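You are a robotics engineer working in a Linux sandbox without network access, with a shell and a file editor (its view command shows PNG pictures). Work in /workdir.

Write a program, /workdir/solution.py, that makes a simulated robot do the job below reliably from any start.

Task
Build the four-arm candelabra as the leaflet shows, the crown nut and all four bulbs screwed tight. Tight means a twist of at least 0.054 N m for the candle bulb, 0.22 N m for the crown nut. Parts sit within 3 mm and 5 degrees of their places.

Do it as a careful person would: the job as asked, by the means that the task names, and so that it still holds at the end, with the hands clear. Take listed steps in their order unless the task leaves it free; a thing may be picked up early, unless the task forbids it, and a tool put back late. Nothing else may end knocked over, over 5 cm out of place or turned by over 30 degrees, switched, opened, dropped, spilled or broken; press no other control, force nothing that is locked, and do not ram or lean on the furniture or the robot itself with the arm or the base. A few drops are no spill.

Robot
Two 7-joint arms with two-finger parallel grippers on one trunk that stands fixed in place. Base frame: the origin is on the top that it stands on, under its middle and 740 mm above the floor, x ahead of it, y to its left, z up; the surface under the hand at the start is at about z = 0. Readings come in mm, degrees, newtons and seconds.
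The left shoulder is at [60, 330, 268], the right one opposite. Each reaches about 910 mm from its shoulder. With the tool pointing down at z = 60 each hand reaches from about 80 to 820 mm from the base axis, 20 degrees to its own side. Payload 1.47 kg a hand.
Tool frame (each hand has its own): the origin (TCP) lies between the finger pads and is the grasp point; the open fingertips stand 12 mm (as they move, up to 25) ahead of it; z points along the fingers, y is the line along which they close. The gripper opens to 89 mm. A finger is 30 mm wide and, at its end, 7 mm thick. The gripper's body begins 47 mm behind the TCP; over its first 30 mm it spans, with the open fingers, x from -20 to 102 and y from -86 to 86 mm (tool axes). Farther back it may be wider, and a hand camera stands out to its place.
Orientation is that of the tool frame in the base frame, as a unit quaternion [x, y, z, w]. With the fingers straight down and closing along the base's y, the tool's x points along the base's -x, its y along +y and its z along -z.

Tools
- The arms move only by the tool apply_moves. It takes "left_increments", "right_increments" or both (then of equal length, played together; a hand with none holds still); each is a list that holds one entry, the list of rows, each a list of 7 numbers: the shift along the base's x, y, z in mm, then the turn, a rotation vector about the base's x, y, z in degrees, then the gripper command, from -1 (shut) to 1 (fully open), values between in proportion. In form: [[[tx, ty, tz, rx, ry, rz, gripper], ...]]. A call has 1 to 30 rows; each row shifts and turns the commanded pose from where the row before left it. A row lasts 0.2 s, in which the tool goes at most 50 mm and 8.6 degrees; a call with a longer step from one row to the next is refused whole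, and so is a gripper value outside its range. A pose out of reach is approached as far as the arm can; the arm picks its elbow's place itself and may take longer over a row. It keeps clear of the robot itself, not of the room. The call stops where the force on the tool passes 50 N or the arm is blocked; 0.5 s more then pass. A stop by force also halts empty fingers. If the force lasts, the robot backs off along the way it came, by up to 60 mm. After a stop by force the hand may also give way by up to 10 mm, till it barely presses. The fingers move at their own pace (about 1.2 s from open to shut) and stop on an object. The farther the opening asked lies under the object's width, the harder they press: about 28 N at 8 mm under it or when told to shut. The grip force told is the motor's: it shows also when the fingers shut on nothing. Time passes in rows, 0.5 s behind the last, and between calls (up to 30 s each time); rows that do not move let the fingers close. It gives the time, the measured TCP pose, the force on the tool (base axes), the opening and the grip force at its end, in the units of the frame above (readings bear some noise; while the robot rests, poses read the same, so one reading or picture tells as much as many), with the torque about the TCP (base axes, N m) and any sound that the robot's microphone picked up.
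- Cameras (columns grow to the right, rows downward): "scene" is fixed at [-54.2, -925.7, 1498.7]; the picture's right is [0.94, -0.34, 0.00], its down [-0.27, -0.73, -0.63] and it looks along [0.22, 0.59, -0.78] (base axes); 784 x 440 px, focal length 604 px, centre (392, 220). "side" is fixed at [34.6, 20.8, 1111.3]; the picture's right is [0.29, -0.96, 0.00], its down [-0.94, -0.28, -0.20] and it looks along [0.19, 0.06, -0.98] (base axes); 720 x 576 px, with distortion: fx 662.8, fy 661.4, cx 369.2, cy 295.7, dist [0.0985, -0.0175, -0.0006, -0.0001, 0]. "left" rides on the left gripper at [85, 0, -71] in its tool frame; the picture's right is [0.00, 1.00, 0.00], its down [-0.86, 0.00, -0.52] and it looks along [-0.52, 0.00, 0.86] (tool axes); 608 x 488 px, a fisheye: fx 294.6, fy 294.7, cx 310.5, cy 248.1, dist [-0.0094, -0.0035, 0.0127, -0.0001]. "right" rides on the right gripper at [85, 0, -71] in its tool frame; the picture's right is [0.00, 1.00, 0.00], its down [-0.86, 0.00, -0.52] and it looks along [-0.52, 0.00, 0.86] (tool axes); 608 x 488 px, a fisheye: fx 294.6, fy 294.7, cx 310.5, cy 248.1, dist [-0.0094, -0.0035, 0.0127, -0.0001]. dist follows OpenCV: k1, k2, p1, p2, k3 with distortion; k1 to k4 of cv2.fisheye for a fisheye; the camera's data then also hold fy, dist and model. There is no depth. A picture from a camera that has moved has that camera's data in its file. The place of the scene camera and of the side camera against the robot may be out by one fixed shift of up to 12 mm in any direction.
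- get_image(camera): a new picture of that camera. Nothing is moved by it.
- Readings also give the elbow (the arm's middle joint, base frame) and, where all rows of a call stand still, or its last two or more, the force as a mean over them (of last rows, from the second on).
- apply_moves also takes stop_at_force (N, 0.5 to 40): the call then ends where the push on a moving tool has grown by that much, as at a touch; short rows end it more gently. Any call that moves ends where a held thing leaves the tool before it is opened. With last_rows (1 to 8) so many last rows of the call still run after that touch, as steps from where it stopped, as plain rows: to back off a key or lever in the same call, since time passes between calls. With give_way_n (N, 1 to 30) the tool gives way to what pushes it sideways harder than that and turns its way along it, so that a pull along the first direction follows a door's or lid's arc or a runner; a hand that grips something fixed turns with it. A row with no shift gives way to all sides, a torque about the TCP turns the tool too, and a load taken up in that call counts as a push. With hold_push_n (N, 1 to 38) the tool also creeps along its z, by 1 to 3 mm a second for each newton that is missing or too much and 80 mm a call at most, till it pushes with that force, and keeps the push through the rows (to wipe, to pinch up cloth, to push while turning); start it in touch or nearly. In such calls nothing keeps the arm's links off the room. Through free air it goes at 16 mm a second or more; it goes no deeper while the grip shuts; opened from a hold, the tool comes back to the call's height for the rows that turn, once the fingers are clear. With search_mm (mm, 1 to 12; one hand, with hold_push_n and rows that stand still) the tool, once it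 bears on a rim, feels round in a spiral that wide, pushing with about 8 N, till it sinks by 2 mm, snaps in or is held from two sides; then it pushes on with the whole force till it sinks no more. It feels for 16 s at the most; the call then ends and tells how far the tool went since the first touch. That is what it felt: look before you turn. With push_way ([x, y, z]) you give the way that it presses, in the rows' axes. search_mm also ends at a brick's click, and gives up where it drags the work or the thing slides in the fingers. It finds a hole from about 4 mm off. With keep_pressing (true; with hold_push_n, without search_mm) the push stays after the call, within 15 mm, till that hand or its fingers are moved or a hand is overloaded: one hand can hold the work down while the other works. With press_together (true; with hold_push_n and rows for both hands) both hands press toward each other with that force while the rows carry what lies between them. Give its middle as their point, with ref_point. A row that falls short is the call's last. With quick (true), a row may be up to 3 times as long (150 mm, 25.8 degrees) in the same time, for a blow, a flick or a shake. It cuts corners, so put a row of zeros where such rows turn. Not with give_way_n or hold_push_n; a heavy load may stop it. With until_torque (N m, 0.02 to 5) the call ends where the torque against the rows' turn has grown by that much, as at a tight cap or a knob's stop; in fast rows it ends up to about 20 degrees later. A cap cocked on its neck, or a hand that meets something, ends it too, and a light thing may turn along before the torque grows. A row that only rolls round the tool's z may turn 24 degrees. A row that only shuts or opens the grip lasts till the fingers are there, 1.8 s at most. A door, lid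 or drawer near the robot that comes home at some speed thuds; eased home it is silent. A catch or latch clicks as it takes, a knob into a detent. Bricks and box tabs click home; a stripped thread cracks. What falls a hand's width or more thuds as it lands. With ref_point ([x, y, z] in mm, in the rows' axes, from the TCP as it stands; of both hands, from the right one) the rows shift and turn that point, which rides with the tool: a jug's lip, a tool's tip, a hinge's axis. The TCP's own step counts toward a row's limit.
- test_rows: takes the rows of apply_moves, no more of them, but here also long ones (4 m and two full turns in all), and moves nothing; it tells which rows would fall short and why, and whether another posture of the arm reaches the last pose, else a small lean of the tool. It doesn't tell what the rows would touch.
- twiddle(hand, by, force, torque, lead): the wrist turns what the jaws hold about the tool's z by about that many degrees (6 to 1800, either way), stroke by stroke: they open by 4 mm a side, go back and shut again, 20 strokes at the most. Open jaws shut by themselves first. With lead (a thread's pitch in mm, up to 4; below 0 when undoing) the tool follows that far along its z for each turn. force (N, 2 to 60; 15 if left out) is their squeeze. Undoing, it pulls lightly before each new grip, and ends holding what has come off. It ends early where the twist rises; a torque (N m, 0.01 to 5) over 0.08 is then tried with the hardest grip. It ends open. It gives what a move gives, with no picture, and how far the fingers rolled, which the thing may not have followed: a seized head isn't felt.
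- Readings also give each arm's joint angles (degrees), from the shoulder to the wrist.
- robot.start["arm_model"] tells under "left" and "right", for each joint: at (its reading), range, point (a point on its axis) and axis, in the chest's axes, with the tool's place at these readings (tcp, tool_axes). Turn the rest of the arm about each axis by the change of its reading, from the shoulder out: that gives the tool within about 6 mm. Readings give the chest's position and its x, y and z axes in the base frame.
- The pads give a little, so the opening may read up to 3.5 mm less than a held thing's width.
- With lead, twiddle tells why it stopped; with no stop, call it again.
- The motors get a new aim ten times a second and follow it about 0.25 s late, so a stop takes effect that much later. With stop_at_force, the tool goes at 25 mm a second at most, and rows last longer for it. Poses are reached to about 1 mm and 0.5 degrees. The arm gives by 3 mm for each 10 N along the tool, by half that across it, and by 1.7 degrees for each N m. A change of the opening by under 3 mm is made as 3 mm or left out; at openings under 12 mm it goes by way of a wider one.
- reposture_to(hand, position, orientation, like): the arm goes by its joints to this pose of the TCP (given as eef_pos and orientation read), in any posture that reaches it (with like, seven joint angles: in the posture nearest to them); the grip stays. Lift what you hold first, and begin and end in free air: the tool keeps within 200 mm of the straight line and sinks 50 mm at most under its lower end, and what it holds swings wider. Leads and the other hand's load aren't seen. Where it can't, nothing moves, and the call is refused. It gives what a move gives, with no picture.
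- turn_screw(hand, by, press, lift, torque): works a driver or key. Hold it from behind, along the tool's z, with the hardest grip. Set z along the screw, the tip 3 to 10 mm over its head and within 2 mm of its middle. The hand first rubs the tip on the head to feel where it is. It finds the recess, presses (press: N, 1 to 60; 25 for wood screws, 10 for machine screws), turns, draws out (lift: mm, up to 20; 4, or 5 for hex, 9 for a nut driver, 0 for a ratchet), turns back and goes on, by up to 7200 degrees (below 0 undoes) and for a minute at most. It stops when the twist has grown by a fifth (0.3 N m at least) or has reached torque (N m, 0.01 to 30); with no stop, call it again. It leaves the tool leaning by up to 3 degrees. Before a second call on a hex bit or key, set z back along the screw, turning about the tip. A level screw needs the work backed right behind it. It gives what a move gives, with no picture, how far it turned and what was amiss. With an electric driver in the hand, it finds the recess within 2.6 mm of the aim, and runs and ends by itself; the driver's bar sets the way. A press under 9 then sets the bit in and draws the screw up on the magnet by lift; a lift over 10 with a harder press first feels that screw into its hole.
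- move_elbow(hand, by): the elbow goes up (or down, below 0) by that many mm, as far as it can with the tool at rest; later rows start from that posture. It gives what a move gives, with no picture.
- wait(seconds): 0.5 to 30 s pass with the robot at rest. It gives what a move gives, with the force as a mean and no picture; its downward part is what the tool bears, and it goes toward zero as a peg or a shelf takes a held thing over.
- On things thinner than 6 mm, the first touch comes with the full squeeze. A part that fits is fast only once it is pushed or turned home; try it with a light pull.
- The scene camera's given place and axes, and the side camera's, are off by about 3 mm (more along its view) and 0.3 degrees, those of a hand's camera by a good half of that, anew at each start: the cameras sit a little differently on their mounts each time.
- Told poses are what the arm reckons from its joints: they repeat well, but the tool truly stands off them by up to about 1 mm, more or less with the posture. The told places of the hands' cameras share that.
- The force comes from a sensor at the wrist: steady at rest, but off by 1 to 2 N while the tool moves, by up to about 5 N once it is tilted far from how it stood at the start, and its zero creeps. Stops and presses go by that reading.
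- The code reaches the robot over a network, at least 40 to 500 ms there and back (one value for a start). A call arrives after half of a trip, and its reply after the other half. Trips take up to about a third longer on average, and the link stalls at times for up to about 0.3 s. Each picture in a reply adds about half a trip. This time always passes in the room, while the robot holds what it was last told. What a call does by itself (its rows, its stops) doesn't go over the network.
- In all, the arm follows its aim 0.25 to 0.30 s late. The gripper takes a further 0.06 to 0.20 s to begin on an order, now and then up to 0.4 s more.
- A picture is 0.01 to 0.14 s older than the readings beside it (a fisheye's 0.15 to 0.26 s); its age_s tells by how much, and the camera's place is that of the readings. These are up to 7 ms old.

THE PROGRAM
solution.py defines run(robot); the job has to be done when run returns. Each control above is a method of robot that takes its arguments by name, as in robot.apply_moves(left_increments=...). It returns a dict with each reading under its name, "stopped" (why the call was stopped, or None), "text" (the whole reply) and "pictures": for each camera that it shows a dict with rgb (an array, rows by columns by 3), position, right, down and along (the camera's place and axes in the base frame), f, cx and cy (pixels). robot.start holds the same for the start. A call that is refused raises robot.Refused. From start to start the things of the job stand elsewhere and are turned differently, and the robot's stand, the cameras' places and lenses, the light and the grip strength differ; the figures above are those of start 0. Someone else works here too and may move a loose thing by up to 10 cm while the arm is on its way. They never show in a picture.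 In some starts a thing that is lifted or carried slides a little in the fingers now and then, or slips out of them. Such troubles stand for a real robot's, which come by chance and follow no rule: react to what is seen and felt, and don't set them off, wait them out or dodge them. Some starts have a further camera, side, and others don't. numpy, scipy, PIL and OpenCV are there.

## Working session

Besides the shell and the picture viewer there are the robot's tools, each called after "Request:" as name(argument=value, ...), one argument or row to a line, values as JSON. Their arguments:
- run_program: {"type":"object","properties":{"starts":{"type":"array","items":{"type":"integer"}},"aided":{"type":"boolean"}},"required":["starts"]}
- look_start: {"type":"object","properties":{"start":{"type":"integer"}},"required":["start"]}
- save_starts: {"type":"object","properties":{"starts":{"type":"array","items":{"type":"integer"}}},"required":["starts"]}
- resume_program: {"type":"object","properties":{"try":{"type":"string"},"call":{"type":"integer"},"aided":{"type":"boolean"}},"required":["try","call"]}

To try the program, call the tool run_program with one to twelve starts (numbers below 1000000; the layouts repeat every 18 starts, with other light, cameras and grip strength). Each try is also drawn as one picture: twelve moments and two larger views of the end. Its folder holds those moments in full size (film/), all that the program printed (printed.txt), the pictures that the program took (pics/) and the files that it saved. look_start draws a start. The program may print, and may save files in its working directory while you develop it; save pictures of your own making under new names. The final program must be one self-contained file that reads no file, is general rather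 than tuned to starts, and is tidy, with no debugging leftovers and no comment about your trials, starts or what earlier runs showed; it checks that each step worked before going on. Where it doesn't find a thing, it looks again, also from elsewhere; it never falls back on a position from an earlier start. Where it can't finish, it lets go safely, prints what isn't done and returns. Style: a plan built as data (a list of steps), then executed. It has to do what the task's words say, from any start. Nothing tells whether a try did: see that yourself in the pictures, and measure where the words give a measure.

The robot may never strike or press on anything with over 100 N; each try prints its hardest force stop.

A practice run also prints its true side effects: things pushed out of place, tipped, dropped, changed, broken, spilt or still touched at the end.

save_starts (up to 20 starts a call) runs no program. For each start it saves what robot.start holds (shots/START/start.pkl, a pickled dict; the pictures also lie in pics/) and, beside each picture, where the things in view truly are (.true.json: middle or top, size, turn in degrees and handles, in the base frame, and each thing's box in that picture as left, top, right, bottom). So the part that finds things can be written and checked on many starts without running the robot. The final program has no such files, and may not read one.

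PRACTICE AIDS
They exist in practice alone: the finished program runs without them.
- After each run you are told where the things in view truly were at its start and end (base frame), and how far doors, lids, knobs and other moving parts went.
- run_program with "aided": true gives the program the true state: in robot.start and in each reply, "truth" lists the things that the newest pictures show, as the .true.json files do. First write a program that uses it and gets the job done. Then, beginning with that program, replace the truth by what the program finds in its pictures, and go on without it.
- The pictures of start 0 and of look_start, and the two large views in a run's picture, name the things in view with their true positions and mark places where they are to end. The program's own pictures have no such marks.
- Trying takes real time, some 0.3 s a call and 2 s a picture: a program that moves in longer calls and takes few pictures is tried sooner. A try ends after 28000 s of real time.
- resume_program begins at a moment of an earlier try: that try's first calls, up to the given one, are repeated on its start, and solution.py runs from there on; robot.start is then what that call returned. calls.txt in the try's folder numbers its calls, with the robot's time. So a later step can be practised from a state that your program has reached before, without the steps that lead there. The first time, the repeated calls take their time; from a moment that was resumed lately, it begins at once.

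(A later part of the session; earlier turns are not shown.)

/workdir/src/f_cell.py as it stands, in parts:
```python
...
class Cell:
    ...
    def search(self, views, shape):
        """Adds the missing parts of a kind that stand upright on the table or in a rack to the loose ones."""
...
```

```bash
cd /workdir; for s in 7 8 9; do echo == $s; grep -A0 "FORCED\|ASIDE\|OWN\|FAILED" runs/025_start$s/log.txt | cut -c1-150; done; grep -B12 "FAILED.*held up" runs/025_start9/log.txt | cut -c1-330
```

```text
== 7
   FORCED DOUBT
--
   ASIDE 25 0.78 [ 0.3  0.  -0.1] [-0. -0. -0.]
   OWN 26 0.49 [ 0.3 -0.1 -0.4] [ 0. -0. -0.]
--
   FORCED DOUBT
--
   ASIDE 51 0.33 [-0.1  0.   0.6] [-0.   1.9 -0. ]
FAILED set on the crown nut the crown nut was not made out between the fingers
--
   ASIDE 59 0.46 [ 0.3  0.  -0.2] [ 0.   0.5 -0. ]
   OWN 60 0.73 [ 0.3 -0.  -0.3] [ 0.1  0.4 -0. ]
--
   FORCED DOUBT
--
   ASIDE 67 0.02 [0.4 0.  0.3] [0.  0.4 0. ]
FAILED set on drip cup 1 the drip cup was not made out between the fingers
--
   ASIDE 74 0.08 [ 0.7 -0.   0.4] [-0.  -0.1  0. ]
FAILED set on drip cup 1 the drip cup was not made out between the fingers
--
   ASIDE 82 0.04 [0.6 0.  0.3] [0.  0.6 0. ]
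FAILED set on drip cup 1 the drip cup was not made out between the fingers
--
   ASIDE 84 0.02 [ 0.2 -0.   0.2] [ 0.   0.2 -0. ]
--
   FORCED DOUBT
--
   ASIDE 125 0.66 [ 1.3 -0.  -1. ] [ 0.  -5.3 -0. ]
   OWN 126 0.51 [ 2.3  0.  -1.1] [-0.  -5.2  0. ]
--
FAILED set on sleeve 1 the sleeve has moved between the fingers
--
   ASIDE 135 0.74 [-1.9  0.   0.8] [ 0.   2.9 -0. ]
   OWN 136 0.64 [-1.7  0.   0.8] [0.  3.1 0. ]
--
   FORCED DOUBT
--
   ASIDE 161 0.64 [ 0.7  0.  -1.4] [-0.  -0.4 -0. ]
   OWN 162 0.86 [ 0.9  0.  -0.9] [-0.1 -0.3  0. ]
== 8
   FORCED DOUBT
--
   ASIDE 25 0.73 [-1.   0.   0.5] [-0. -1.  0.]
   OWN 26 0.61 [-0.3 -0.1  1. ] [ 0.  -0.9 -0.1]
--
   FORCED DOUBT
--
   ASIDE 51 0.37 [ 0.1 -0.   0.8] [ 0.  -0.1 -0. ]
FAILED set on the crown nut the crown nut was not made out between the fingers
--
   ASIDE 59 0.41 [-1.3 -0.   1.5] [ 0.   1.8 -0. ]
   OWN 60 0.64 [-1.3 -0.   1.9] [-0.   1.7  0. ]
--
   FORCED DOUBT
--
   ASIDE 67 0.43 [-0.4 -0.  -0.6] [-0.  -6.3  0. ]
   OWN 68 0.34 [-0.5  0.1 -0.4] [ 0.  -6.1 -0. ]
--
FAILED set on drip cup 1 the drip cup has moved between the fingers
--
   ASIDE 75 0.45 [ 0.1 -0.   0.1] [-0.  1.  0.]
   OWN 76 0.35 [-0.   0.1  0.2] [0.  1.2 0. ]
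--
FAILED set on drip cup 1 the drip cup has moved between the fingers
--
   ASIDE 84 0.51 [-1. -0.  0.] [-0.  -4.7  0. ]
   OWN 85 0.45 [-0.2  0.3  0.2] [-0.  -4.7  0. ]
--
FAILED set on drip cup 1 the drip cup has moved between the fingers
--
   ASIDE 87 0.45 [ 0.3  0.  -0.6] [ 0.   1.4 -0. ]
   OWN 88 0.43 [ 0.3  0.1 -0.5] [-0.   1.4  0. ]
--
FAILED set on sleeve 1 the sleeve is not where it was
--
   FORCED DOUBT
--
   ASIDE 142 0.65 [ 1.8 -0.   0.5] [-0.  -1.5  0. ]
   OWN 143 0.67 [ 0.5  0.  -0.2] [-0.  -1.3  0. ]
--
   FORCED DOUBT
--
   ASIDE 168 0.81 [ 0.8 -0.  -0.1] [ 0.   0.6 -0. ]
   OWN 169 0.73 [-0.5  0.   0.5] [0.  0.5 0. ]
== 9
   FORCED DOUBT
--
   ASIDE 25 0.87 [ 1.3 -0.  -0.5] [-0.   0.2 -0. ]
   OWN 26 0.58 [ 0.7  0.  -0.8] [-0.   0.1  0.1]
--
   FORCED DOUBT
--
   ASIDE 51 0.17 [1.2 0.  1. ] [ 0.  5. -0.]
FAILED set on the crown nut the crown nut was not made out between the fingers
--
   ASIDE 59 0.59 [-2.2  0.  -1.2] [ 0.  -0.4  0. ]
   OWN 60 0.25 [-0.9 -0.2 -2.1] [-0.  -0.2  0. ]
--
FAILED set on the crown nut the crown nut has moved between the fingers
--
   ASIDE 67 0.54 [0.8 0.  1.1] [ 0.   0.2 -0. ]
   OWN 68 0.7 [1.3 0.1 1.5] [ 0.   0.2 -0. ]
--
   FORCED DOUBT
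--
   ASIDE 75 0.32 [ 0.5 -0.  -0.3] [-0.  -0.1  0. ]
FAILED set on drip cup 1 the drip cup was not made out between the fingers
--
   ASIDE 82 0.46 [-0.4  0.  -1.6] [ 0.   5.4 -0. ]
   OWN 83 0.49 [-0.  -0.1 -1.7] [ 0.   5.2 -0. ]
--
FAILED set on drip cup 1 the drip cup has moved between the fingers
--
   ASIDE 91 0.39 [-1.  -0.   1.8] [ -0.  -12.6   0. ]
FAILED set on drip cup 1 the drip cup was not made out between the fingers
--
   ASIDE 93 0.36 [ 0.7 -0.   1.2] [-0.  -4.8  0. ]
--
FAILED set on drip cup 3 the left hand was held up
--
FAILED set on drip cup 4 the left hand was held up
--
   FORCED DOUBT
--
   ASIDE 155 0.77 [ 0.5 -0.  -0.4] [ 0.  -0.5 -0. ]
   OWN 156 0.69 [ 0.4  0.  -0.4] [-0.  -0.4  0. ]
--
   FORCED DOUBT
--
   ASIDE 181 0.81 [ 0.8  0.  -1.5] [-0.   0.2  0. ]
   OWN 182 0.84 [ 0.8 -0.1 -0.7] [ 0.   0.2 -0. ]
--
   ASIDE 201 0.87 [ 0.4  0.  -1.5] [-0.   0.2  0. ]
   OWN 202 0.85 [ 0.7  0.6 -0.9] [ 0.1  0.2 -0. ]
--
FAILED set in bulb 4 the bulb has moved between the fingers
--
   ASIDE 210 0.77 [-0.2 -0.  -1.1] [-0.  0.  0.]
   OWN 211 0.81 [0.1 0.  0. ] [-0. -0. -0.]
--
FAILED set in bulb 4 the bulb has moved between the fingers
--
   ASIDE 219 0.85 [-0.2 -0.  -1. ] [-0.  -0.3  0. ]
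   OWN 220 0.79 [ 0.1 -0.1 -0. ] [ 0.  -0.3 -0. ]
--
FAILED set in bulb 4 the bulb has moved between the fingers
--
   ASIDE 222 0.84 [-0.6 -0.  -0.6] [-0.   0.3  0. ]
   OWN 223 0.83 [-0.2 -0.   0.2] [ 0.1  0.3 -0. ]
   STAYED drip cup 0.77 0.64 [1.  0.9 0.1]
STEP set on drip cup 3 0
TAKE drip cup left [ 76.9 450.4   7. ] [ 77.2 451.4  30.1 255.   -0.  -25. ] 31.83
   . 1346.1 l apply [406.4  79.2 190.8 100.6  -0.2 -14.8] F [-0.3 -0.5  0. ] Mz -0.01 w 68.8 j [-80  -6 119 118  -5  70 -39]  
   . 1352.2 l apply [100.3 561.2 190.8 254.8   0.4 -25.2] F [ 0.4 -0.6  0. ] Mz -0.02 w 68.8 j [-173   73  116  139  -40  110   50]  
   . 1353.2 l move_ [100.6 561.3 190.8 254.7   0.3 -25.1] F [ 0.4 -0.6  0. ] Mz -0.02 w 68.8 j [-174   70  116  139  -39  108   47] {'by': 200} {'left hand out of reach, approached as far as the arm can': 'row 1'}
   . 1354.1 l move_ [100.6 561.2 190.8 254.7   0.3 -25.2] F [ 0.4 -0.5 -0.2] Mz -0.02 w 68.8 j [-175   68  116  139  -38  107   46] {'by': 200} {'left hand out of reach, approached as far as the arm can': 'row 1'}
   . 1355.0 l move_ [100.7 561.3 190.8 254.7   0.3 -25.1] F [ 0.2 -0.4  0.1] Mz -0.01 w 68.8 j [-175   69  116  139  -38  107   46] {'by': 200} {'left hand out of reach, approached as far as the arm can': 'row 1'}
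   . 1356.6 l apply [ 89.2 496.1 130.  254.7   0.3 -25.1] F [ 0.  -0.3  0. ] Mz 0.01 w 68.8 j [-175  100  112  154  -50  122   64]  
   # pic 118
   MEASURE 0.87 [ 76.9 450.8   0. ] [0. 0. 0.]
   . 1358.0 l apply [ 85.8 481.2  96.4 254.8  -0.  -25.1] F [ 0.4 -0.4  0.2] Mz -0.02 w 68.8 j [-175  118  107  157  -58  134   71]  {'left hand out of reach, approached as far as the arm can': 'row 3 (row 3: joint 1, 2 at its end (1 is at the shoulder); short by 13.0 mm and 0.0 degrees)'}
FAILED set on drip cup 3 the left hand was held up
--
   STAYED drip cup 0.73 0.58 [1.  0.3 0.1]
STEP set on drip cup 4 0
TAKE drip cup left [ 76.7 450.3   7. ] [ 77.  451.3  30.1 254.9   0.  -25. ] 31.84
   . 1541.9 l apply [266.7 -43.9 187.6 191.    0.2 -25.1] F [-0.2  0.1  0.5] Mz 0.01 w 68.0 j [-85  -5 134 120  26  72  48]  
   . 1548.3 l apply [100.5 561.3 208.2 254.9  -0.2 -25.1] F [ 0.6 -0.7  0.3] Mz -0.04 w 68.0 j [-171   74  118  137  -39  113   52]  
   . 1549.3 l move_ [100.2 561.7 208.4 254.9  -0.3 -25.2] F [ 0.2 -0.7 -0.1] Mz -0.02 w 68.0 j [-175   67  118  137  -36  109   46] {'by': 200} {'left hand out of reach, approached as far as the arm can': 'row 1'}
   . 1550.2 l move_ [100.4 561.7 208.3 254.9  -0.3 -25.1] F [ 0.4 -0.7  0. ] Mz -0.02 w 68.0 j [-175   67  118  137  -36  109   46] {'by': 200} {'left hand out of reach, approached as far as the arm can': 'row 1'}
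   . 1551.1 l move_ [100.3 561.7 208.3 254.9  -0.3 -25.1] F [ 0.3 -0.9  0.2] Mz -0.02 w 68.0 j [-175   67  118  137  -36  109   46] {'by': 200} {'left hand out of reach, approached as far as the arm can': 'row 1'}
   . 1553.0 l apply [ 88.8 496.3 129.6 254.9  -0.2 -25.1] F [ 0.2 -0.3  0.1] Mz 0.0 w 68.0 j [-175   99  112  154  -50  122   64]  
   # pic 135
   MEASURE 0.87 [ 77.1 451.3   0. ] [0. 0. 0.]
   . 1554.3 l apply [ 86.8 481.1  93.7 254.9  -0.3 -25.2] F [ 0.1 -0.6 -0.1] Mz 0.0 w 68.0 j [-175  118  106  157  -59  134   71]  {'left hand out of reach, approached as far as the arm can': 'row 3 (row 3: joint 1, 2 at its end (1 is at the shoulder); short by 10.0 mm and 0.0 degrees)'}
FAILED set on drip cup 4 the left hand was held up
```

```bash
cd /workdir; for s in 7 8 9; do for h in l r; do echo $s $h $(grep "^   \. [0-9.]* $h " runs/025_start$s/log.txt | python3 -c "
import sys,re,numpy as np
J=np.array([[int(x) for x in re.search(r' j \[(.*?)\]',l)[1].split()] for l in sys.stdin]); print(len(J),'|J3|>60:',(abs(J[:,2])>60).sum(),'>90:',(abs(J[:,2])>90).sum(),'J5 max',abs(J[:,4]).max())") elbows $(grep -c "$h move_" runs/025_start$s/log.txt); done; done; grep "^   \. [0-9.]* l " runs/025_start9/log.txt | awk '{print $2,$4}' > /tmp/t1; grep "^   \. [0-9.]* l " runs/025_start9/log.txt | sed 's/.* l [a-z_]* \(\[[^]]*\]\).* j \(\[[^]]*\]\).*/\1 \2/' > /tmp/t2; paste /tmp/t1 /tmp/t2 | awk '$1>1120 && $1<1350' | head -90
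```

```text
7 l 430 |J3|>60: 214 >90: 205 J5 max 63 elbows 132
7 r 376 |J3|>60: 0 >90: 0 J5 max 46 elbows 78
8 l 340 |J3|>60: 5 >90: 0 J5 max 58 elbows 56
8 r 401 |J3|>60: 1 >90: 0 J5 max 40 elbows 80
9 l 638 |J3|>60: 385 >90: 375 J5 max 68 elbows 244
9 r 506 |J3|>60: 0 >90: 0 J5 max 57 elbows 113
1123.4 apply	[ 515.2 -255.2   29.3  -44.9    0.2  -20.4] [-120  -56  169   74   10   31 -176]
1124.6 apply	[ 514.4 -254.8   29.4  -44.9    0.2  -20.4] [-120  -56  169   74   10   31 -176]
1126.8 apply	[ 491.2 -231.9  129.   -44.9    0.2  -20.4] [-118  -40  168   85    6   36 -175]
1128.0 apply	[ 491.6 -232.2  129.3  -44.8   -0.   -20.5] [-118  -40  168   85    7   36 -175]
1134.7 apply	[534.8 213.2 329.6 105.    0.1   2.9] [-113   -1  125  100    4   78  -64]
1139.0 apply	[378.6 415.4 329.6 215.2  -0.1  20.1] [-147   53  153  141  -38   76   54]
1140.2 move_	[378.7 415.4 329.6 215.1  -0.2  20.1] [-174   46  169  143  -20   66   38]
1141.2 move_	[378.6 415.5 329.8 215.2  -0.1  20.1] [-174   46  169  143  -20   66   38]
1142.1 move_	[378.6 415.5 329.7 215.1  -0.1  20.1] [-174   46  169  143  -20   66   38]
1143.3 apply	[378.7 415.5 329.9 215.1  -0.1  20.1] [-172   46  168  143  -22   67   39]
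1146.7 apply	[557.8 373.5 330.  205.3  -0.1  19.7] [-138   13  140  117  -20   57   36]
1147.6 move_	[557.8 373.6 330.1 205.3  -0.1  19.7] [-138   13  140  116  -20   57   36]
1148.5 move_	[557.8 373.6 330.1 205.3  -0.1  19.7] [-138   13  140  116  -20   57   36]
1149.4 move_	[557.8 373.6 330.1 205.3  -0.1  19.7] [-138   13  140  116  -20   57   36]
1150.6 apply	[557.8 373.5 330.1 205.3  -0.1  19.7] [-138   13  140  116  -20   57   36]
1154.7 apply	[467.2  95.4 330.2 170.    0.1  20.1] [-115   19  152  122  -21   57   36]
1155.6 move_	[467.2  95.4 330.2 170.    0.1  20.1] [-115   19  152  122  -21   57   36]
1156.5 move_	[467.2  95.4 330.2 170.    0.1  20.1] [-115   19  152  122  -21   57   36]
1157.4 move_	[467.2  95.4 330.2 170.    0.1  20.1] [-115   19  152  122  -21   57   36]
1158.6 apply	[467.2  95.4 330.2 170.    0.1  20.1] [-115   19  152  122  -21   57   36]
1161.0 apply	[354.9 222.2 329.5 179.8  -0.   20. ] [-126   52  162  144  -28   72   46]
1162.0 move_	[355.3 221.8 329.7 179.8  -0.   20. ] [-132   50  166  144  -24   70   42]
1163.0 move_	[355.3 222.4 329.8 179.8  -0.   20. ] [-143   49  172  145  -17   67   35]
1164.0 move_	[355.3 222.4 330.  179.8  -0.   20. ] [-143   49  172  145  -17   67   35]
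1165.2 apply	[332.5 230.7 330.  180.1  -0.1  20. ] [-140   55  171  147  -19   71   38]
1167.8 apply	[240.3  72.2 330.2 144.9   0.   20.2] [-93  51 163 144 -27  72  45]
1168.7 move_	[240.7  72.5 330.1 145.    0.   20.2] [-99  50 167 144 -23  70  41]
1169.8 move_	[240.8  72.6 330.2 145.1   0.1  20.2] [-112   49  175  145  -14   66   33]
1170.7 move_	[240.6  72.5 330.2 145.    0.   20.2] [-112   49  175  145  -14   66   33]
1171.9 apply	[226.3  92.7 329.9 145.    0.   20.2] [-112   54  176  148  -14   70   33]
1179.6 apply	[274.1 510.4 329.4 240.    0.1  -0.2] [-149   61  141  131  -34  101   62]
1180.7 move_	[274.2 510.3 329.8 239.9  -0.1  -0.1] [-169   50  148  132  -24   92   48]
1181.7 move_	[274.3 510.2 329.7 239.9   0.1  -0.1] [-172   48  150  133  -22   91   46]
1182.6 move_	[274.3 510.3 329.8 239.9   0.1  -0.1] [-172   48  150  133  -22   91   46]
1183.8 apply	[274.2 510.3 329.9 239.9   0.1  -0.1] [-171   49  149  133  -22   92   46]
1297.5 apply	[274.3 510.3 329.8 239.9   0.1  -0.1] [-171   49  149  133  -22   92   47]
1300.7 apply	[273.4 429.2 329.6 179.8   0.3 -15.2] [-136   52  142  128  -25  111   16]
1302.1 move_	[273.4 428.5 329.8 179.9   0.2 -15.2] [-168   39  159  129  -14  103   -5]
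1303.0 move_	[273.3 428.6 330.  179.9   0.2 -15.1] [-168   39  159  129  -14  103   -5]
1303.9 move_	[273.3 428.6 330.  179.9   0.2 -15.1] [-168   39  159  129  -14  103   -5]
1305.9 apply	[251.2 418.2 134.6 179.9   0.  -15.1] [-153   48  134  160  -34   78   10]
1307.7 apply	[238.3 418.5  86.9 180.3  -0.  -14.8] [-154   44  128  166  -39   68   11]
1311.9 apply	[222.9 418.8  29.1 180.5  -0.1 -14.8] [-138   63   99  168  -68   79   27]
1313.9 apply	[223.  418.7  29.2 180.5  -0.1 -14.8] [-138   63   99  168  -68   79   27]
1314.9 apply	[223.  418.3  36.9 180.5  -0.1 -14.8] [-139   64  101  168  -66   80   26]
1316.9 apply	[251.7 418.3 143.1 180.5  -0.1 -14.8] [-134   67  122  157  -45   94   26]
1321.2 apply	[395.6 138.4 226.6 101.5  -0.1 -15.1] [-60  32 108 121 -36  87 -16]
1322.5 move_	[395.  139.3 226.6 101.5  -0.1 -15.1] [-84  13 124 123 -20  78 -30]
1323.4 move_	[395.2 139.3 227.  101.7  -0.2 -15.1] [-84  13 124 123 -20  78 -30]
1324.3 move_	[395.2 139.3 226.9 101.7  -0.2 -15.1] [-84  13 124 123 -20  78 -30]
1325.5 apply	[395.2 139.3 226.9 101.7  -0.2 -15.1] [-84  13 124 123 -20  78 -30]
1327.8 apply	[404.3  94.5 196.4 100.6  -0.2 -14.7] [-80  -1 119 120  -9  70 -36]
1330.1 apply	[404.1  94.2 178.3 100.8  -0.2 -14.8] [-80  -4 118 122  -7  67 -38]
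1336.8 apply	[403.9  93.9 142.7 100.8  -0.2 -14.8] [-84  -9 122 125  -3  61 -40]
1339.5 apply	[404.2  93.9 132.9 100.6  -0.2 -14.8] [-84 -10 122 126  -1  60 -41]
1340.8 apply	[404.1  94.  132.9 100.6  -0.2 -14.8] [-84 -10 122 126  -1  60 -41]
1342.0 apply	[405.   88.7 152.  100.7  -0.2 -14.7] [-83  -9 121 124  -3  63 -40]
1343.4 apply	[406.5  79.2 190.9 100.8  -0.2 -14.7] [-80  -6 119 118  -5  70 -39]
1346.1 apply	[406.4  79.2 190.8 100.6  -0.2 -14.8] [-80  -6 119 118  -5  70 -39]
```

```bash
cd /workdir; cat > dev/j.py <<'E'
import sys,re
f,h=sys.argv[1:3]; L=[]
for l in open(f'/workdir/runs/{f}/log.txt'):
    m=re.match(r'   \. ([\d.]+) (\w) (\S+) (\[.*?\]).* j \[(.*?)\]',l)
    if m and m[2]==h: L.append((m[1],m[3],re.sub(' +',' ',m[4]),[int(x) for x in m[5].split()]))
k=next(i for i,x in enumerate(L) if abs(x[3][2])>90)
for x in L[max(0,k-int(sys.argv[3])):k+3]: print(*x)
E
python3 dev/j.py 025_start9 l 14; echo; python3 dev/j.py 025_start7 l 14
```

```text
353.6 apply [300.6 44.2 169.8 131.3 -0.7 0.3] [28, -16, 22, 142, 6, 52, -4]
356.9 apply [373.2 395.6 171.4 187.5 0.1 2.3] [-6, -28, -6, 153, -4, 52, -2]
358.1 apply [373.3 395.1 171.3 187.5 0.1 2.3] [-5, -28, -6, 153, -4, 52, -2]
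359.9 apply [376.2 394.8 121.5 186.9 0.1 2.2] [-5, -21, -7, 157, -3, 41, -2]
363.4 apply [378.2 395.5 61.4 186.4 -0.1 1.7] [-4, -9, -8, 160, -2, 28, -3]
364.9 apply [378.2 395.5 61.5 186.4 -0.1 1.7] [-4, -9, -8, 160, -2, 28, -4]
366.5 apply [378.3 395.8 90.3 186.4 -0.1 1.7] [-5, -15, -7, 158, -3, 34, -3]
368.5 apply [374.8 395.6 199.8 186.9 -0.1 2. ] [-5, -29, -6, 149, -4, 58, -2]
375.6 apply [395.5 -12.2 219.2 -33.5 -1. -0.4] [40, 2, 5, 116, 1, 61, -168]
377.0 apply [380.5 -44. 219.4 -49.1 -0.6 -0.4] [-7, 8, 59, 113, -8, 62, -174]
377.9 move_ [380.3 -44.1 219.4 -49.1 -0.5 -0.3] [-7, 8, 59, 113, -8, 62, -174]
378.8 move_ [380.3 -44.1 219.4 -49.1 -0.5 -0.3] [-7, 8, 59, 113, -8, 62, -174]
379.7 move_ [380.3 -44.1 219.4 -49.1 -0.5 -0.3] [-7, 8, 59, 113, -8, 62, -174]
380.9 apply [380.2 -44.4 182.2 -49.1 -0.6 -0.4] [-5, 12, 57, 117, -11, 57, -171]
383.2 apply [340.9 1.3 152.2 -49. -0.7 -0.6] [-51, 9, 101, 132, -11, 50, -171]
385.4 apply [341.1 1.1 134.2 -48.9 -0.9 -1.1] [-41, 12, 91, 134, -16, 46, -168]
387.8 apply [341.3 1.6 126.4 -48.9 -0.9 -1.1] [-38, 21, 89, 134, -27, 48, -159]

379.0 apply [432.6 359.2 89.4 177.3 -0. 1.9] [0, -5, -5, 149, 0, 34, -7]
381.1 apply [428.7 358.3 199.6 177.3 -0. 1.9] [0, -19, -4, 141, -1, 56, -6]
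388.3 apply [408.7 -12.8 219.7 -23.2 0.7 -0.3] [33, 4, 12, 113, -2, 62, -157]
390.1 apply [380.2 -66.8 219.2 -52.1 0.7 -0.3] [12, 10, 42, 109, -8, 63, -175]
391.1 move_ [379.9 -66.9 219.1 -52. 0.7 -0.3] [13, 10, 42, 109, -8, 63, -175]
392.1 move_ [379.9 -66.9 219.1 -52. 0.7 -0.3] [13, 10, 42, 109, -8, 63, -175]
393.1 move_ [379.9 -66.9 219.1 -52. 0.7 -0.3] [13, 10, 42, 109, -8, 63, -175]
394.4 apply [379.6 -66.6 182.3 -52. 0.4 -0.6] [13, 12, 41, 113, -10, 57, -174]
396.8 apply [342.9 -19.7 152.5 -52.1 0.7 -0.6] [-23, 5, 75, 129, -7, 50, -176]
399.2 apply [343.3 -19.3 134. -52.1 1. -0.8] [-19, 9, 72, 130, -13, 47, -171]
401.9 apply [342.7 -20.2 125.1 -52. 0.9 -0.8] [-17, 11, 70, 130, -16, 46, -169]
403.9 apply [342.9 -20.4 109.8 -52. 0.9 -0.5] [-14, 14, 66, 130, -20, 45, -166]
405.6 apply [342.9 -20.2 109.7 -52. 1. -0.4] [-14, 15, 66, 130, -20, 45, -166]
406.9 apply [342.6 -20.1 126.6 -52. 1.1 -1.1] [-18, 11, 70, 131, -16, 46, -169]
408.6 apply [342.1 -20.2 166.8 -52. 1.1 -1.1] [-41, 5, 93, 128, -8, 51, -175]
416.1 apply [274.1 509.8 329.2 69.8 -0.3 -0.2] [-145, 64, 140, 131, -36, 104, -105]
417.6 move_ [274.6 510.9 329.6 69.8 -0.1 -0.2] [-175, 47, 151, 133, -21, 90, -126]
```

```bash
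cd /workdir; cat mk.sh; wc -l src/*; cat src/a_geometry.py src/b_shapes.py src/c_view.py
```

```text
#!/bin/bash
# usage: mk.sh upto extra   -> dev solution.py
cd /workdir
( for f in src/?_*.py; do b=$(basename $f); [[ "${b:0:1}" > "$1" ]] || cat $f; done; cat src/dev_hooks.py; [ -n "$2" ] && cat $2 ) > solution.py
python3 -m py_compile solution.py && rm -rf __pycache__
  168 src/a_geometry.py
  144 src/b_shapes.py
   82 src/c_view.py
  184 src/d_vision.py
   16 src/dev_hooks.py
  224 src/e_hand.py
  158 src/f_cell.py
  163 src/g_plan.py
  423 src/h_job.py
 1562 total
"""Builds the four-arm candelabra: arms, crown nut, drip cups, sleeves and bulbs.

Lengths are mm and angles degrees. A pose of a hand is (x, y, z, yaw, lean x, lean y):
the tool points down, is leant by the lean vector and then turned about the vertical by yaw.
"""
import contextlib
import copy
import functools
import heapq
import itertools
from collections import namedtuple

import cv2
import numpy as np
from scipy import ndimage
from scipy.spatial import cKDTree
from scipy.spatial.transform import Rotation


# ---------------------------------------------------------------- geometry

UP = np.array([0.0, 0.0, 1.0])
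DOWN = np.diag([-1.0, 1.0, -1.0])


def turn(vector):
    return cv2.Rodrigues(np.radians(vector, dtype=float))[0]


def turn_of(matrix):
    return Rotation.from_matrix(matrix).as_rotvec(degrees=True)


def spin(angle):
    return turn([0, 0, angle])


def way(angle):
    angle = np.radians(angle)
    return np.stack([np.cos(angle), np.sin(angle), 0 * angle], -1)


def bearing(v):
    return np.degrees(np.arctan2(v[1], v[0]))


def length(v):
    return np.linalg.norm(v, axis=-1)


def unit(v):
    return v / (length(v)[..., None] + 1e-12)


def wrap(angle, period=360):
    return (angle + period / 2) % period - period / 2


def tilt(axis):
    return np.degrees(np.arccos(np.clip(axis[2], -1, 1)))


def swing(axis):
    """The shortest turn that takes the vertical to the axis."""
    return tilt(axis) * way(bearing(axis) + 90)


def grid(*axes):
    return np.stack(np.meshgrid(*axes, indexing="ij"), -1)


def spaced(low, high, step):
    """The middles of equal parts of a stretch, about a step apart."""
    count = max(1, round((high - low) / step))
    return low + (np.arange(count) + 0.5) * (high - low) / count


def thinned(points, step):
    """The indices of about one point to each cube of that side."""
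    return np.unique(np.round(points / step), axis=0, return_index=True)[1]


def box(x, y, z, step):
    """Points on the faces of a box."""
    points = grid(*[np.linspace(a, b, 2 + int(abs(b - a) / step)) for a, b in (x, y, z)])
    outer = np.ones(points.shape[:3], bool)
    outer[1:-1, 1:-1, 1:-1] = False
    return points[outer]


def pose_of(point, yaw, lean=(0, 0)):
    return np.array([*point, yaw, lean[0], lean[1]], float)


def axes_of(pose):
    return spin(pose[3]) @ turn([pose[4], pose[5], 0]) @ DOWN


def shifted(pose, shift):
    return pose + np.r_[shift, 0, 0, 0]


class Frame:
    """A rigid placement: axes R and origin p."""

    def __init__(self, R, p):
        self.R, self.p = np.array(R, float), np.array(p, float)

    def __call__(self, points):
        return points @ self.R.T + self.p

    def __matmul__(self, other):
        return Frame(self.R @ other.R, self(other.p))

    def inverse(self):
        return Frame(self.R.T, -self.p @ self.R)

    def moved(self, change):
        """Shifted and turned by six numbers in its own axes."""
        return self @ Frame(turn(change[3:]), change[:3])

    @property
    def axis(self):
        return self.R[:, 2]

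    @property
    def yaw(self):
        return bearing(self.R[:, 0])


def standing(point, yaw=0):
    return Frame(spin(yaw), point)


def frame_of(pose):
    return Frame(axes_of(pose), pose[:3])


def pose_near(frame, yaw):
    """A tool frame as the pose whose yaw is nearest to the one given."""
    level = frame.R @ DOWN
    lean = swing(level[:, 2])
    own = bearing((turn(-lean) @ level)[:, 0])
    return pose_of(frame.p, yaw + wrap(own - yaw), spin(-own) @ lean)


def backed(pose, distance):
    """The pose drawn back along the tool."""
    return shifted(pose, -distance * axes_of(pose)[:, 2])


def between(poses, step, degrees):
    """The poses from the first on through the others, no farther apart than the step and the degrees."""
    for a, b in zip(poses, poses[1:]):
        turned = abs(b[3] - a[3]) + length(b[4:] - a[4:])
        yield from np.linspace(a, b, 1 + int(np.ceil(max(length(b[:3] - a[:3]) / step, turned / degrees, 1))))[1:]


def cheapest_first(options, surcharge):
    """Gives (cost, option) pairs in the order of cost plus a surcharge that is worked out only when needed."""
    heap = [(cost, number, False, option) for number, (cost, option) in enumerate(options) if cost < np.inf]
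    heapq.heapify(heap)
    while heap:
        cost, number, full, option = heapq.heappop(heap)
        if full:
            yield cost, option
        elif (extra := surcharge(option)) < np.inf:
            heapq.heappush(heap, (cost + extra, number, True, option))


# ---------------------------------------------------------------- shapes

TABLE, GOLD, WOOD, TEAL, CREAM, DARK, WHITE, HIDDEN = 1, 2, 4, 8, 16, 32, 64, 128
GLINT_OR_SHADE = {TEAL: WHITE, WHITE: CREAM | DARK, CREAM: WHITE | WOOD | DARK}
ORIGIN = standing([0, 0, 0])


class Solid:
    """A closed profile of (radius, height) corners, outside upward, turned about the frame's z.

    With oblong it has four sides, and is that many times as long as wide.
    Each of its edges is a row of four vectors: a point, the tangent and the normals of the two faces.
    """

    def __init__(self, colour, profile, frame=ORIGIN, oblong=0):
        self.colour, self.frame, self.oblong = colour, frame, oblong
        self.corners = np.array(profile, float)
        self.steps = np.roll(self.corners, -1, 0) - self.corners
        sides = 4 if oblong else int(np.clip(2.5 * self.corners[:, 0].max(), 20, 96))
        half, normals, rows = 180 / sides, unit(self.steps[:, ::-1] * [1, -1]), []

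        def at(flat, angle):
            return flat[0] * way(angle) + flat[1] * UP

        for corner, step, normal, before in zip(self.corners, self.steps, normals, np.roll(normals, 1, 0)):
            width = corner[0] * np.tan(np.radians(half))
            if corner[0] > 0:
                rows += [[at(corner, 0) + [0, s, 0], way(90), at(before, 0), at(normal, 0)]
                         for s in spaced(-width, width, 2.5)]
            if corner[0] + step[0] / 2 > 0:
                rows += [[at((corner + s * unit(step)) / [np.cos(np.radians(half)), 1], half), at(unit(step), half),
                          at(normal, 0), at(normal, 2 * half)] for s in spaced(0, length(step), 2.5)]
        edges = np.concatenate([np.array(rows) @ spin(2 * half * k).T for k in range(sides)])
        edges[:, 0, 0] *= oblong or 1
        self.edges = carried(edges, frame)

    def contains(self, points):
        x, y, z = self.frame.inverse()(points).T
        r, inside = np.maximum(abs(x) / self.oblong, abs(y)) if self.oblong else np.hypot(x, y), np.zeros(len(z), bool)
        for (r0, z0), (dr, dz) in zip(self.corners, self.steps):
            if dz:
                inside ^= ((z0 > z) != (z0 + dz > z)) & (r < r0 + (z - z0) * dr / dz)
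        return inside


def carried(edges, frame):
    return edges @ frame.R.T + np.outer([1, 0, 0, 0], frame.p)


def tube(colour, radius, path):
    ends = np.array([[x, 0, z] for x, z in path], float)
    pieces = [Solid(colour, [(0, 0), (radius, 0), (radius, length(b - a)), (0, length(b - a))],
                    Frame(turn(swing(unit(b - a))), a)) for a, b in zip(ends, ends[1:])]
    for piece in pieces:
        piece.edges = piece.edges[abs(piece.edges[:, 1] @ piece.frame.axis) > 0.5]
    return pieces


class Shape:
    """What a kind of thing looks like; skin samples its surface. Furniture has a skin only."""

    def __init__(self, name, solids=(), skin=None, colour=None):
        self.name, self.solids = name, solids
        if solids:
            self.edges = np.concatenate([solid.edges for solid in solids])
            colours = np.concatenate([[solid.colour] * len(solid.edges) for solid in solids])
            self.edge_colours = np.array([colour | GLINT_OR_SHADE.get(colour, 0) for colour in colours])
            few = thinned(self.edges[:, 0], 3.5)
            self.skin, self.colours = self.edges[few, 0], colours[few]
        else:
            self.skin, self.colours = skin, np.full(len(skin), colour)
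        self.colour = np.bincount(self.colours).argmax()
        self.middle = (self.skin.min(0) + self.skin.max(0)) / 2


class Thing:
    def __init__(self, shape, frame):
        self.shape, self.frame = shape, frame

    @property
    def middle(self):
        return self.frame(self.shape.middle)

    @property
    def skin(self):
        return self.frame(self.shape.skin)


SOCKET_AT, HUB_TOP, HOLDER_AT = 21, 84, 88

ARM = Shape("arm", [
    Solid(GOLD, [(0, -20.7), (4.7, -20.7), (4.7, 0), (0, 0)], oblong=1),
    Solid(GOLD, [(0, 0), (6.8, 0), (6.8, 13.3), (0, 13.3)], standing([1.2, 0, 0]), oblong=1.15),
    *tube(GOLD, 3.6, [(9, 8.3), (27, 8.7), (41, 2), (51.2, -10.2), (67.8, -16.8), (81.3, -10.7), (88, 0.5), (88, 8)]),
    Solid(GOLD, [(0, 8), (4.5, 8), (13.9, 16.1), (13.9, 20.2), (0, 20.2)], standing([HOLDER_AT, 0, 0])),
    Solid(DARK, [(6.9, 20.2), (8.9, 20.2), (8.9, 62.1), (6.9, 62.1)], standing([HOLDER_AT, 0, 0]))])
STAND = Shape("stand", [
    Solid(GOLD, [(0, 0), (72, 0), (72, 4), (13, 21), (10, 32), (16, 42), (9, 55), (34, 55), (34, HUB_TOP),
                 (7.5, HUB_TOP), (7.5, 96), (4, 96), (4, 110), (0, 110)]),
    *[Solid(GOLD, [(5, 82), (5.1, 82), (5.1, HUB_TOP), (5, HUB_TOP)], standing(SOCKET_AT * way(90 * k)), oblong=1)
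      for k in range(4)]])
NUT = Shape("crown nut", [
    Solid(GOLD, [(0, 0), (29, 0), (29, 4), (13.8, 4), (13.8, 23.6), (5.5, 32.3), (2, 46), (0, 46)])])
CUP = Shape("drip cup", [
    Solid(TEAL, [(9.7, 0), (15, 0), (23.9, 4.6), (24.1, 14), (21.4, 14), (20.6, 5.9), (14, 3.8), (9.7, 3.8)])])
SLEEVE = Shape("sleeve", [Solid(CREAM, [(9.5, 0), (12.5, 0), (12.5, 38.2), (9.5, 38.2)])])
BULB = Shape("bulb", [Solid(WHITE, [(0, 0), (4, 0), (6.4, 3), (6.4, 17), (10.7, 21), (17, 34), (17.9, 44), (17.2, 53),
                                   (12.5, 66), (8.4, 76), (2, 86), (0, 86)])])
ARM_RACK = Shape("arm rack", colour=WOOD, skin=np.vstack(
    [box((-67, 67), (-114, 114), (10, 10), 5)] + [box((x - 13, x + 13), (-114, 114), (10, 36), 5) for x in (-45, 45)]))
BULB_RACK = Shape("bulb rack", colour=WOOD, skin=box((-30, 30), (-114, 114), (4, 24), 5))
LEAFLET = Shape("leaflet", colour=WHITE, skin=box((0, 0), (-208, 208), (0, 297), 6) @ turn([0, 27.5, 0]).T + 3 * UP)


# ---------------------------------------------------------------- the gripper

OPEN = 89.0


def fingertip(opening):
    """How far the fingertips stand ahead of the TCP."""
    return np.interp(opening, [0, 17, 44, 66, OPEN], [24.2, 24.8, 23.2, 19, 11.7])


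def jaw_boxes(opening):
    """The fingers, their links and the gripper's body, as spans along the tool's x, y and z."""
    inner, tip = opening / 2, fingertip(opening)
    jaw = [((-16, 16), (inner, inner + 7.5), (tip - 42, tip)),
           ((-11, 11), (inner + 4, inner + 14), (tip - 44, tip - 7)),
           ((-16, 16), (inner + 2, inner + 30), (tip - 58, tip - 42)),
           ((-16, 16), (inner + 8, 56 + opening / 3), (-90, tip - 58)),
           ((-22, 30), (0, 20), (-100, -48)), ((-22, 32), (20, 53), (-100, -48))]
    return jaw + [(x, (-y[1], -y[0]), z) for x, y, z in jaw]


WRIST = np.vstack([box((-58, -30), (-30, 30), (-122, -82), 8), box((30, 112), (-17, 17), (-130, -66), 8),
                   box((-38, 38), (-38, 38), (-185, -100), 12), box((-48, 48), (-48, 48), (-290, -185), 16)])


@functools.lru_cache(None)
def gripper_skin(opening):
    return np.vstack([box(*spans, 4 if spans[2][1] > 0 else 7) for spans in jaw_boxes(opening)] + [WRIST])


# ---------------------------------------------------------------- pictures

CAMERA = Frame([[0, -0.8559, -0.5171], [1, 0, 0], [0, -0.5171, 0.8559]], [85, 0, -70.4])


def colour_labels(rgb):
    """For each pixel, the colours that it may be of, judged against the table's in the same picture."""
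    r, g, b = np.log(cv2.GaussianBlur(rgb.astype(np.float32), (0, 0), 0.7) + 2).transpose(2, 0, 1)
    tones = np.stack([r - g, g - b, (r + g + b) / 3])
    table = (tones[0] > 0.3) & (tones[1] < 0.5 * tones[0]) & (tones[2] > 3.6)
    usual = np.median(tones[:, table], 1) if table.mean() > 0.02 else np.array([0.49, 0.12, 4.43])
    red, yellow, light = tones - usual[:, None, None]
    neutral = (red > -0.78) & (red < -0.24)
    labels = (TABLE * ((red > -0.15) & (yellow < 0.16)) + GOLD * (yellow > 0.52) + TEAL * (red < -0.66)
              + WOOD * ((yellow > 0.2) & (yellow < 0.6) & (red > -0.33))
              + CREAM * (neutral & (yellow > -0.03) & (red + yellow < -0.05) & (light > -0.9))
              + WHITE * (neutral & (yellow < 0.07) & (light > -0.3))
              + DARK * ((light < -1.1) | neutral & (yellow < 0.1) & (light < -0.1)))
    return labels.astype(np.uint8)


def sampled(image, pixels):
    return cv2.remap(image, pixels.astype(np.float32), None, cv2.INTER_LINEAR)


class View:
    """A picture with its camera. A hand's camera comes with its mount's correction and the gripper's opening."""

    def __init__(self, picture, mount=np.zeros(6), opening=None):
        told = np.array([picture["right"], picture["down"], picture["along"]]).T
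        self.tool = Frame(Rotation.from_matrix(told).as_matrix(), picture["position"]) @ CAMERA.inverse()
        self.rgb = np.array(picture["rgb"], np.uint8)
        self.focal = np.array([picture["f"], picture.get("fy", picture["f"])])
        self.centre = np.array([picture["cx"], picture["cy"]])
        self.fisheye, self.dist = picture.get("model") == "fisheye", picture.get("dist", [0])
        self.mount, self.labels = mount, colour_labels(self.rgb)
        if opening is not None:
            rows, columns = np.indices(self.labels.shape)
            self.labels[np.hypot(columns - self.centre[0], rows - self.centre[1]) > 0.49 * len(columns[0])] = HIDDEN
            self.cover_gripper(self.tool, opening)

    @property
    def camera(self):
        return self.tool @ Frame(turn(self.mount[3:]) @ CAMERA.R, CAMERA.p + self.mount[:3])

    def pixels(self, points):
        q = self.camera.inverse()(points)
        r = np.hypot(q[..., 0], q[..., 1]) + 1e-9
        angle = np.minimum(np.arctan2(r, q[..., 2]), 1.4)
        out = angle * np.polyval([*self.dist[::-1], 1], angle ** 2) if self.fisheye else np.tan(angle)
        return q[..., :2] * (out / r)[..., None] * self.focal + self.centre

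    def cover(self, points):
        """Marks what lies behind a convex body as hidden."""
        hull = cv2.convexHull(np.round(self.pixels(points)).astype(np.int32))
        cv2.fillConvexPoly(self.labels, hull, HIDDEN)
        cv2.polylines(self.labels, [hull], True, HIDDEN, 3)

    def cover_gripper(self, tool, opening):
        for spans in jaw_boxes(opening):
            self.cover(tool(box(*spans, 12)))

    def without(self, things):
        """A copy in which the pixels that these things account for are hidden."""
        view = copy.copy(self)
        view.labels = self.labels.copy()
        for thing in things:
            pixels = self.pixels(thing.skin)
            x, y = np.round(pixels[self.labels_at(pixels) != HIDDEN]).astype(int).T
            mask = np.zeros_like(self.labels)
            mask[y, x] = np.bitwise_or.reduce(thing.shape.colours)
            size = 5 + 2 * int(5 * self.focal[0] / length(thing.middle - self.camera.p))
            view.labels[cv2.dilate(mask, np.ones((size, size))) & self.labels > 0] = HIDDEN
        return view

    def labels_at(self, pixels):
        rows, columns = self.labels.shape
        x, y = np.moveaxis(np.round(pixels).astype(int), -1, 0)
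        within = (x > 0) & (x < columns - 1) & (y > 0) & (y < rows - 1)
        return np.where(within, self.labels[y * within, x * within], HIDDEN)
```

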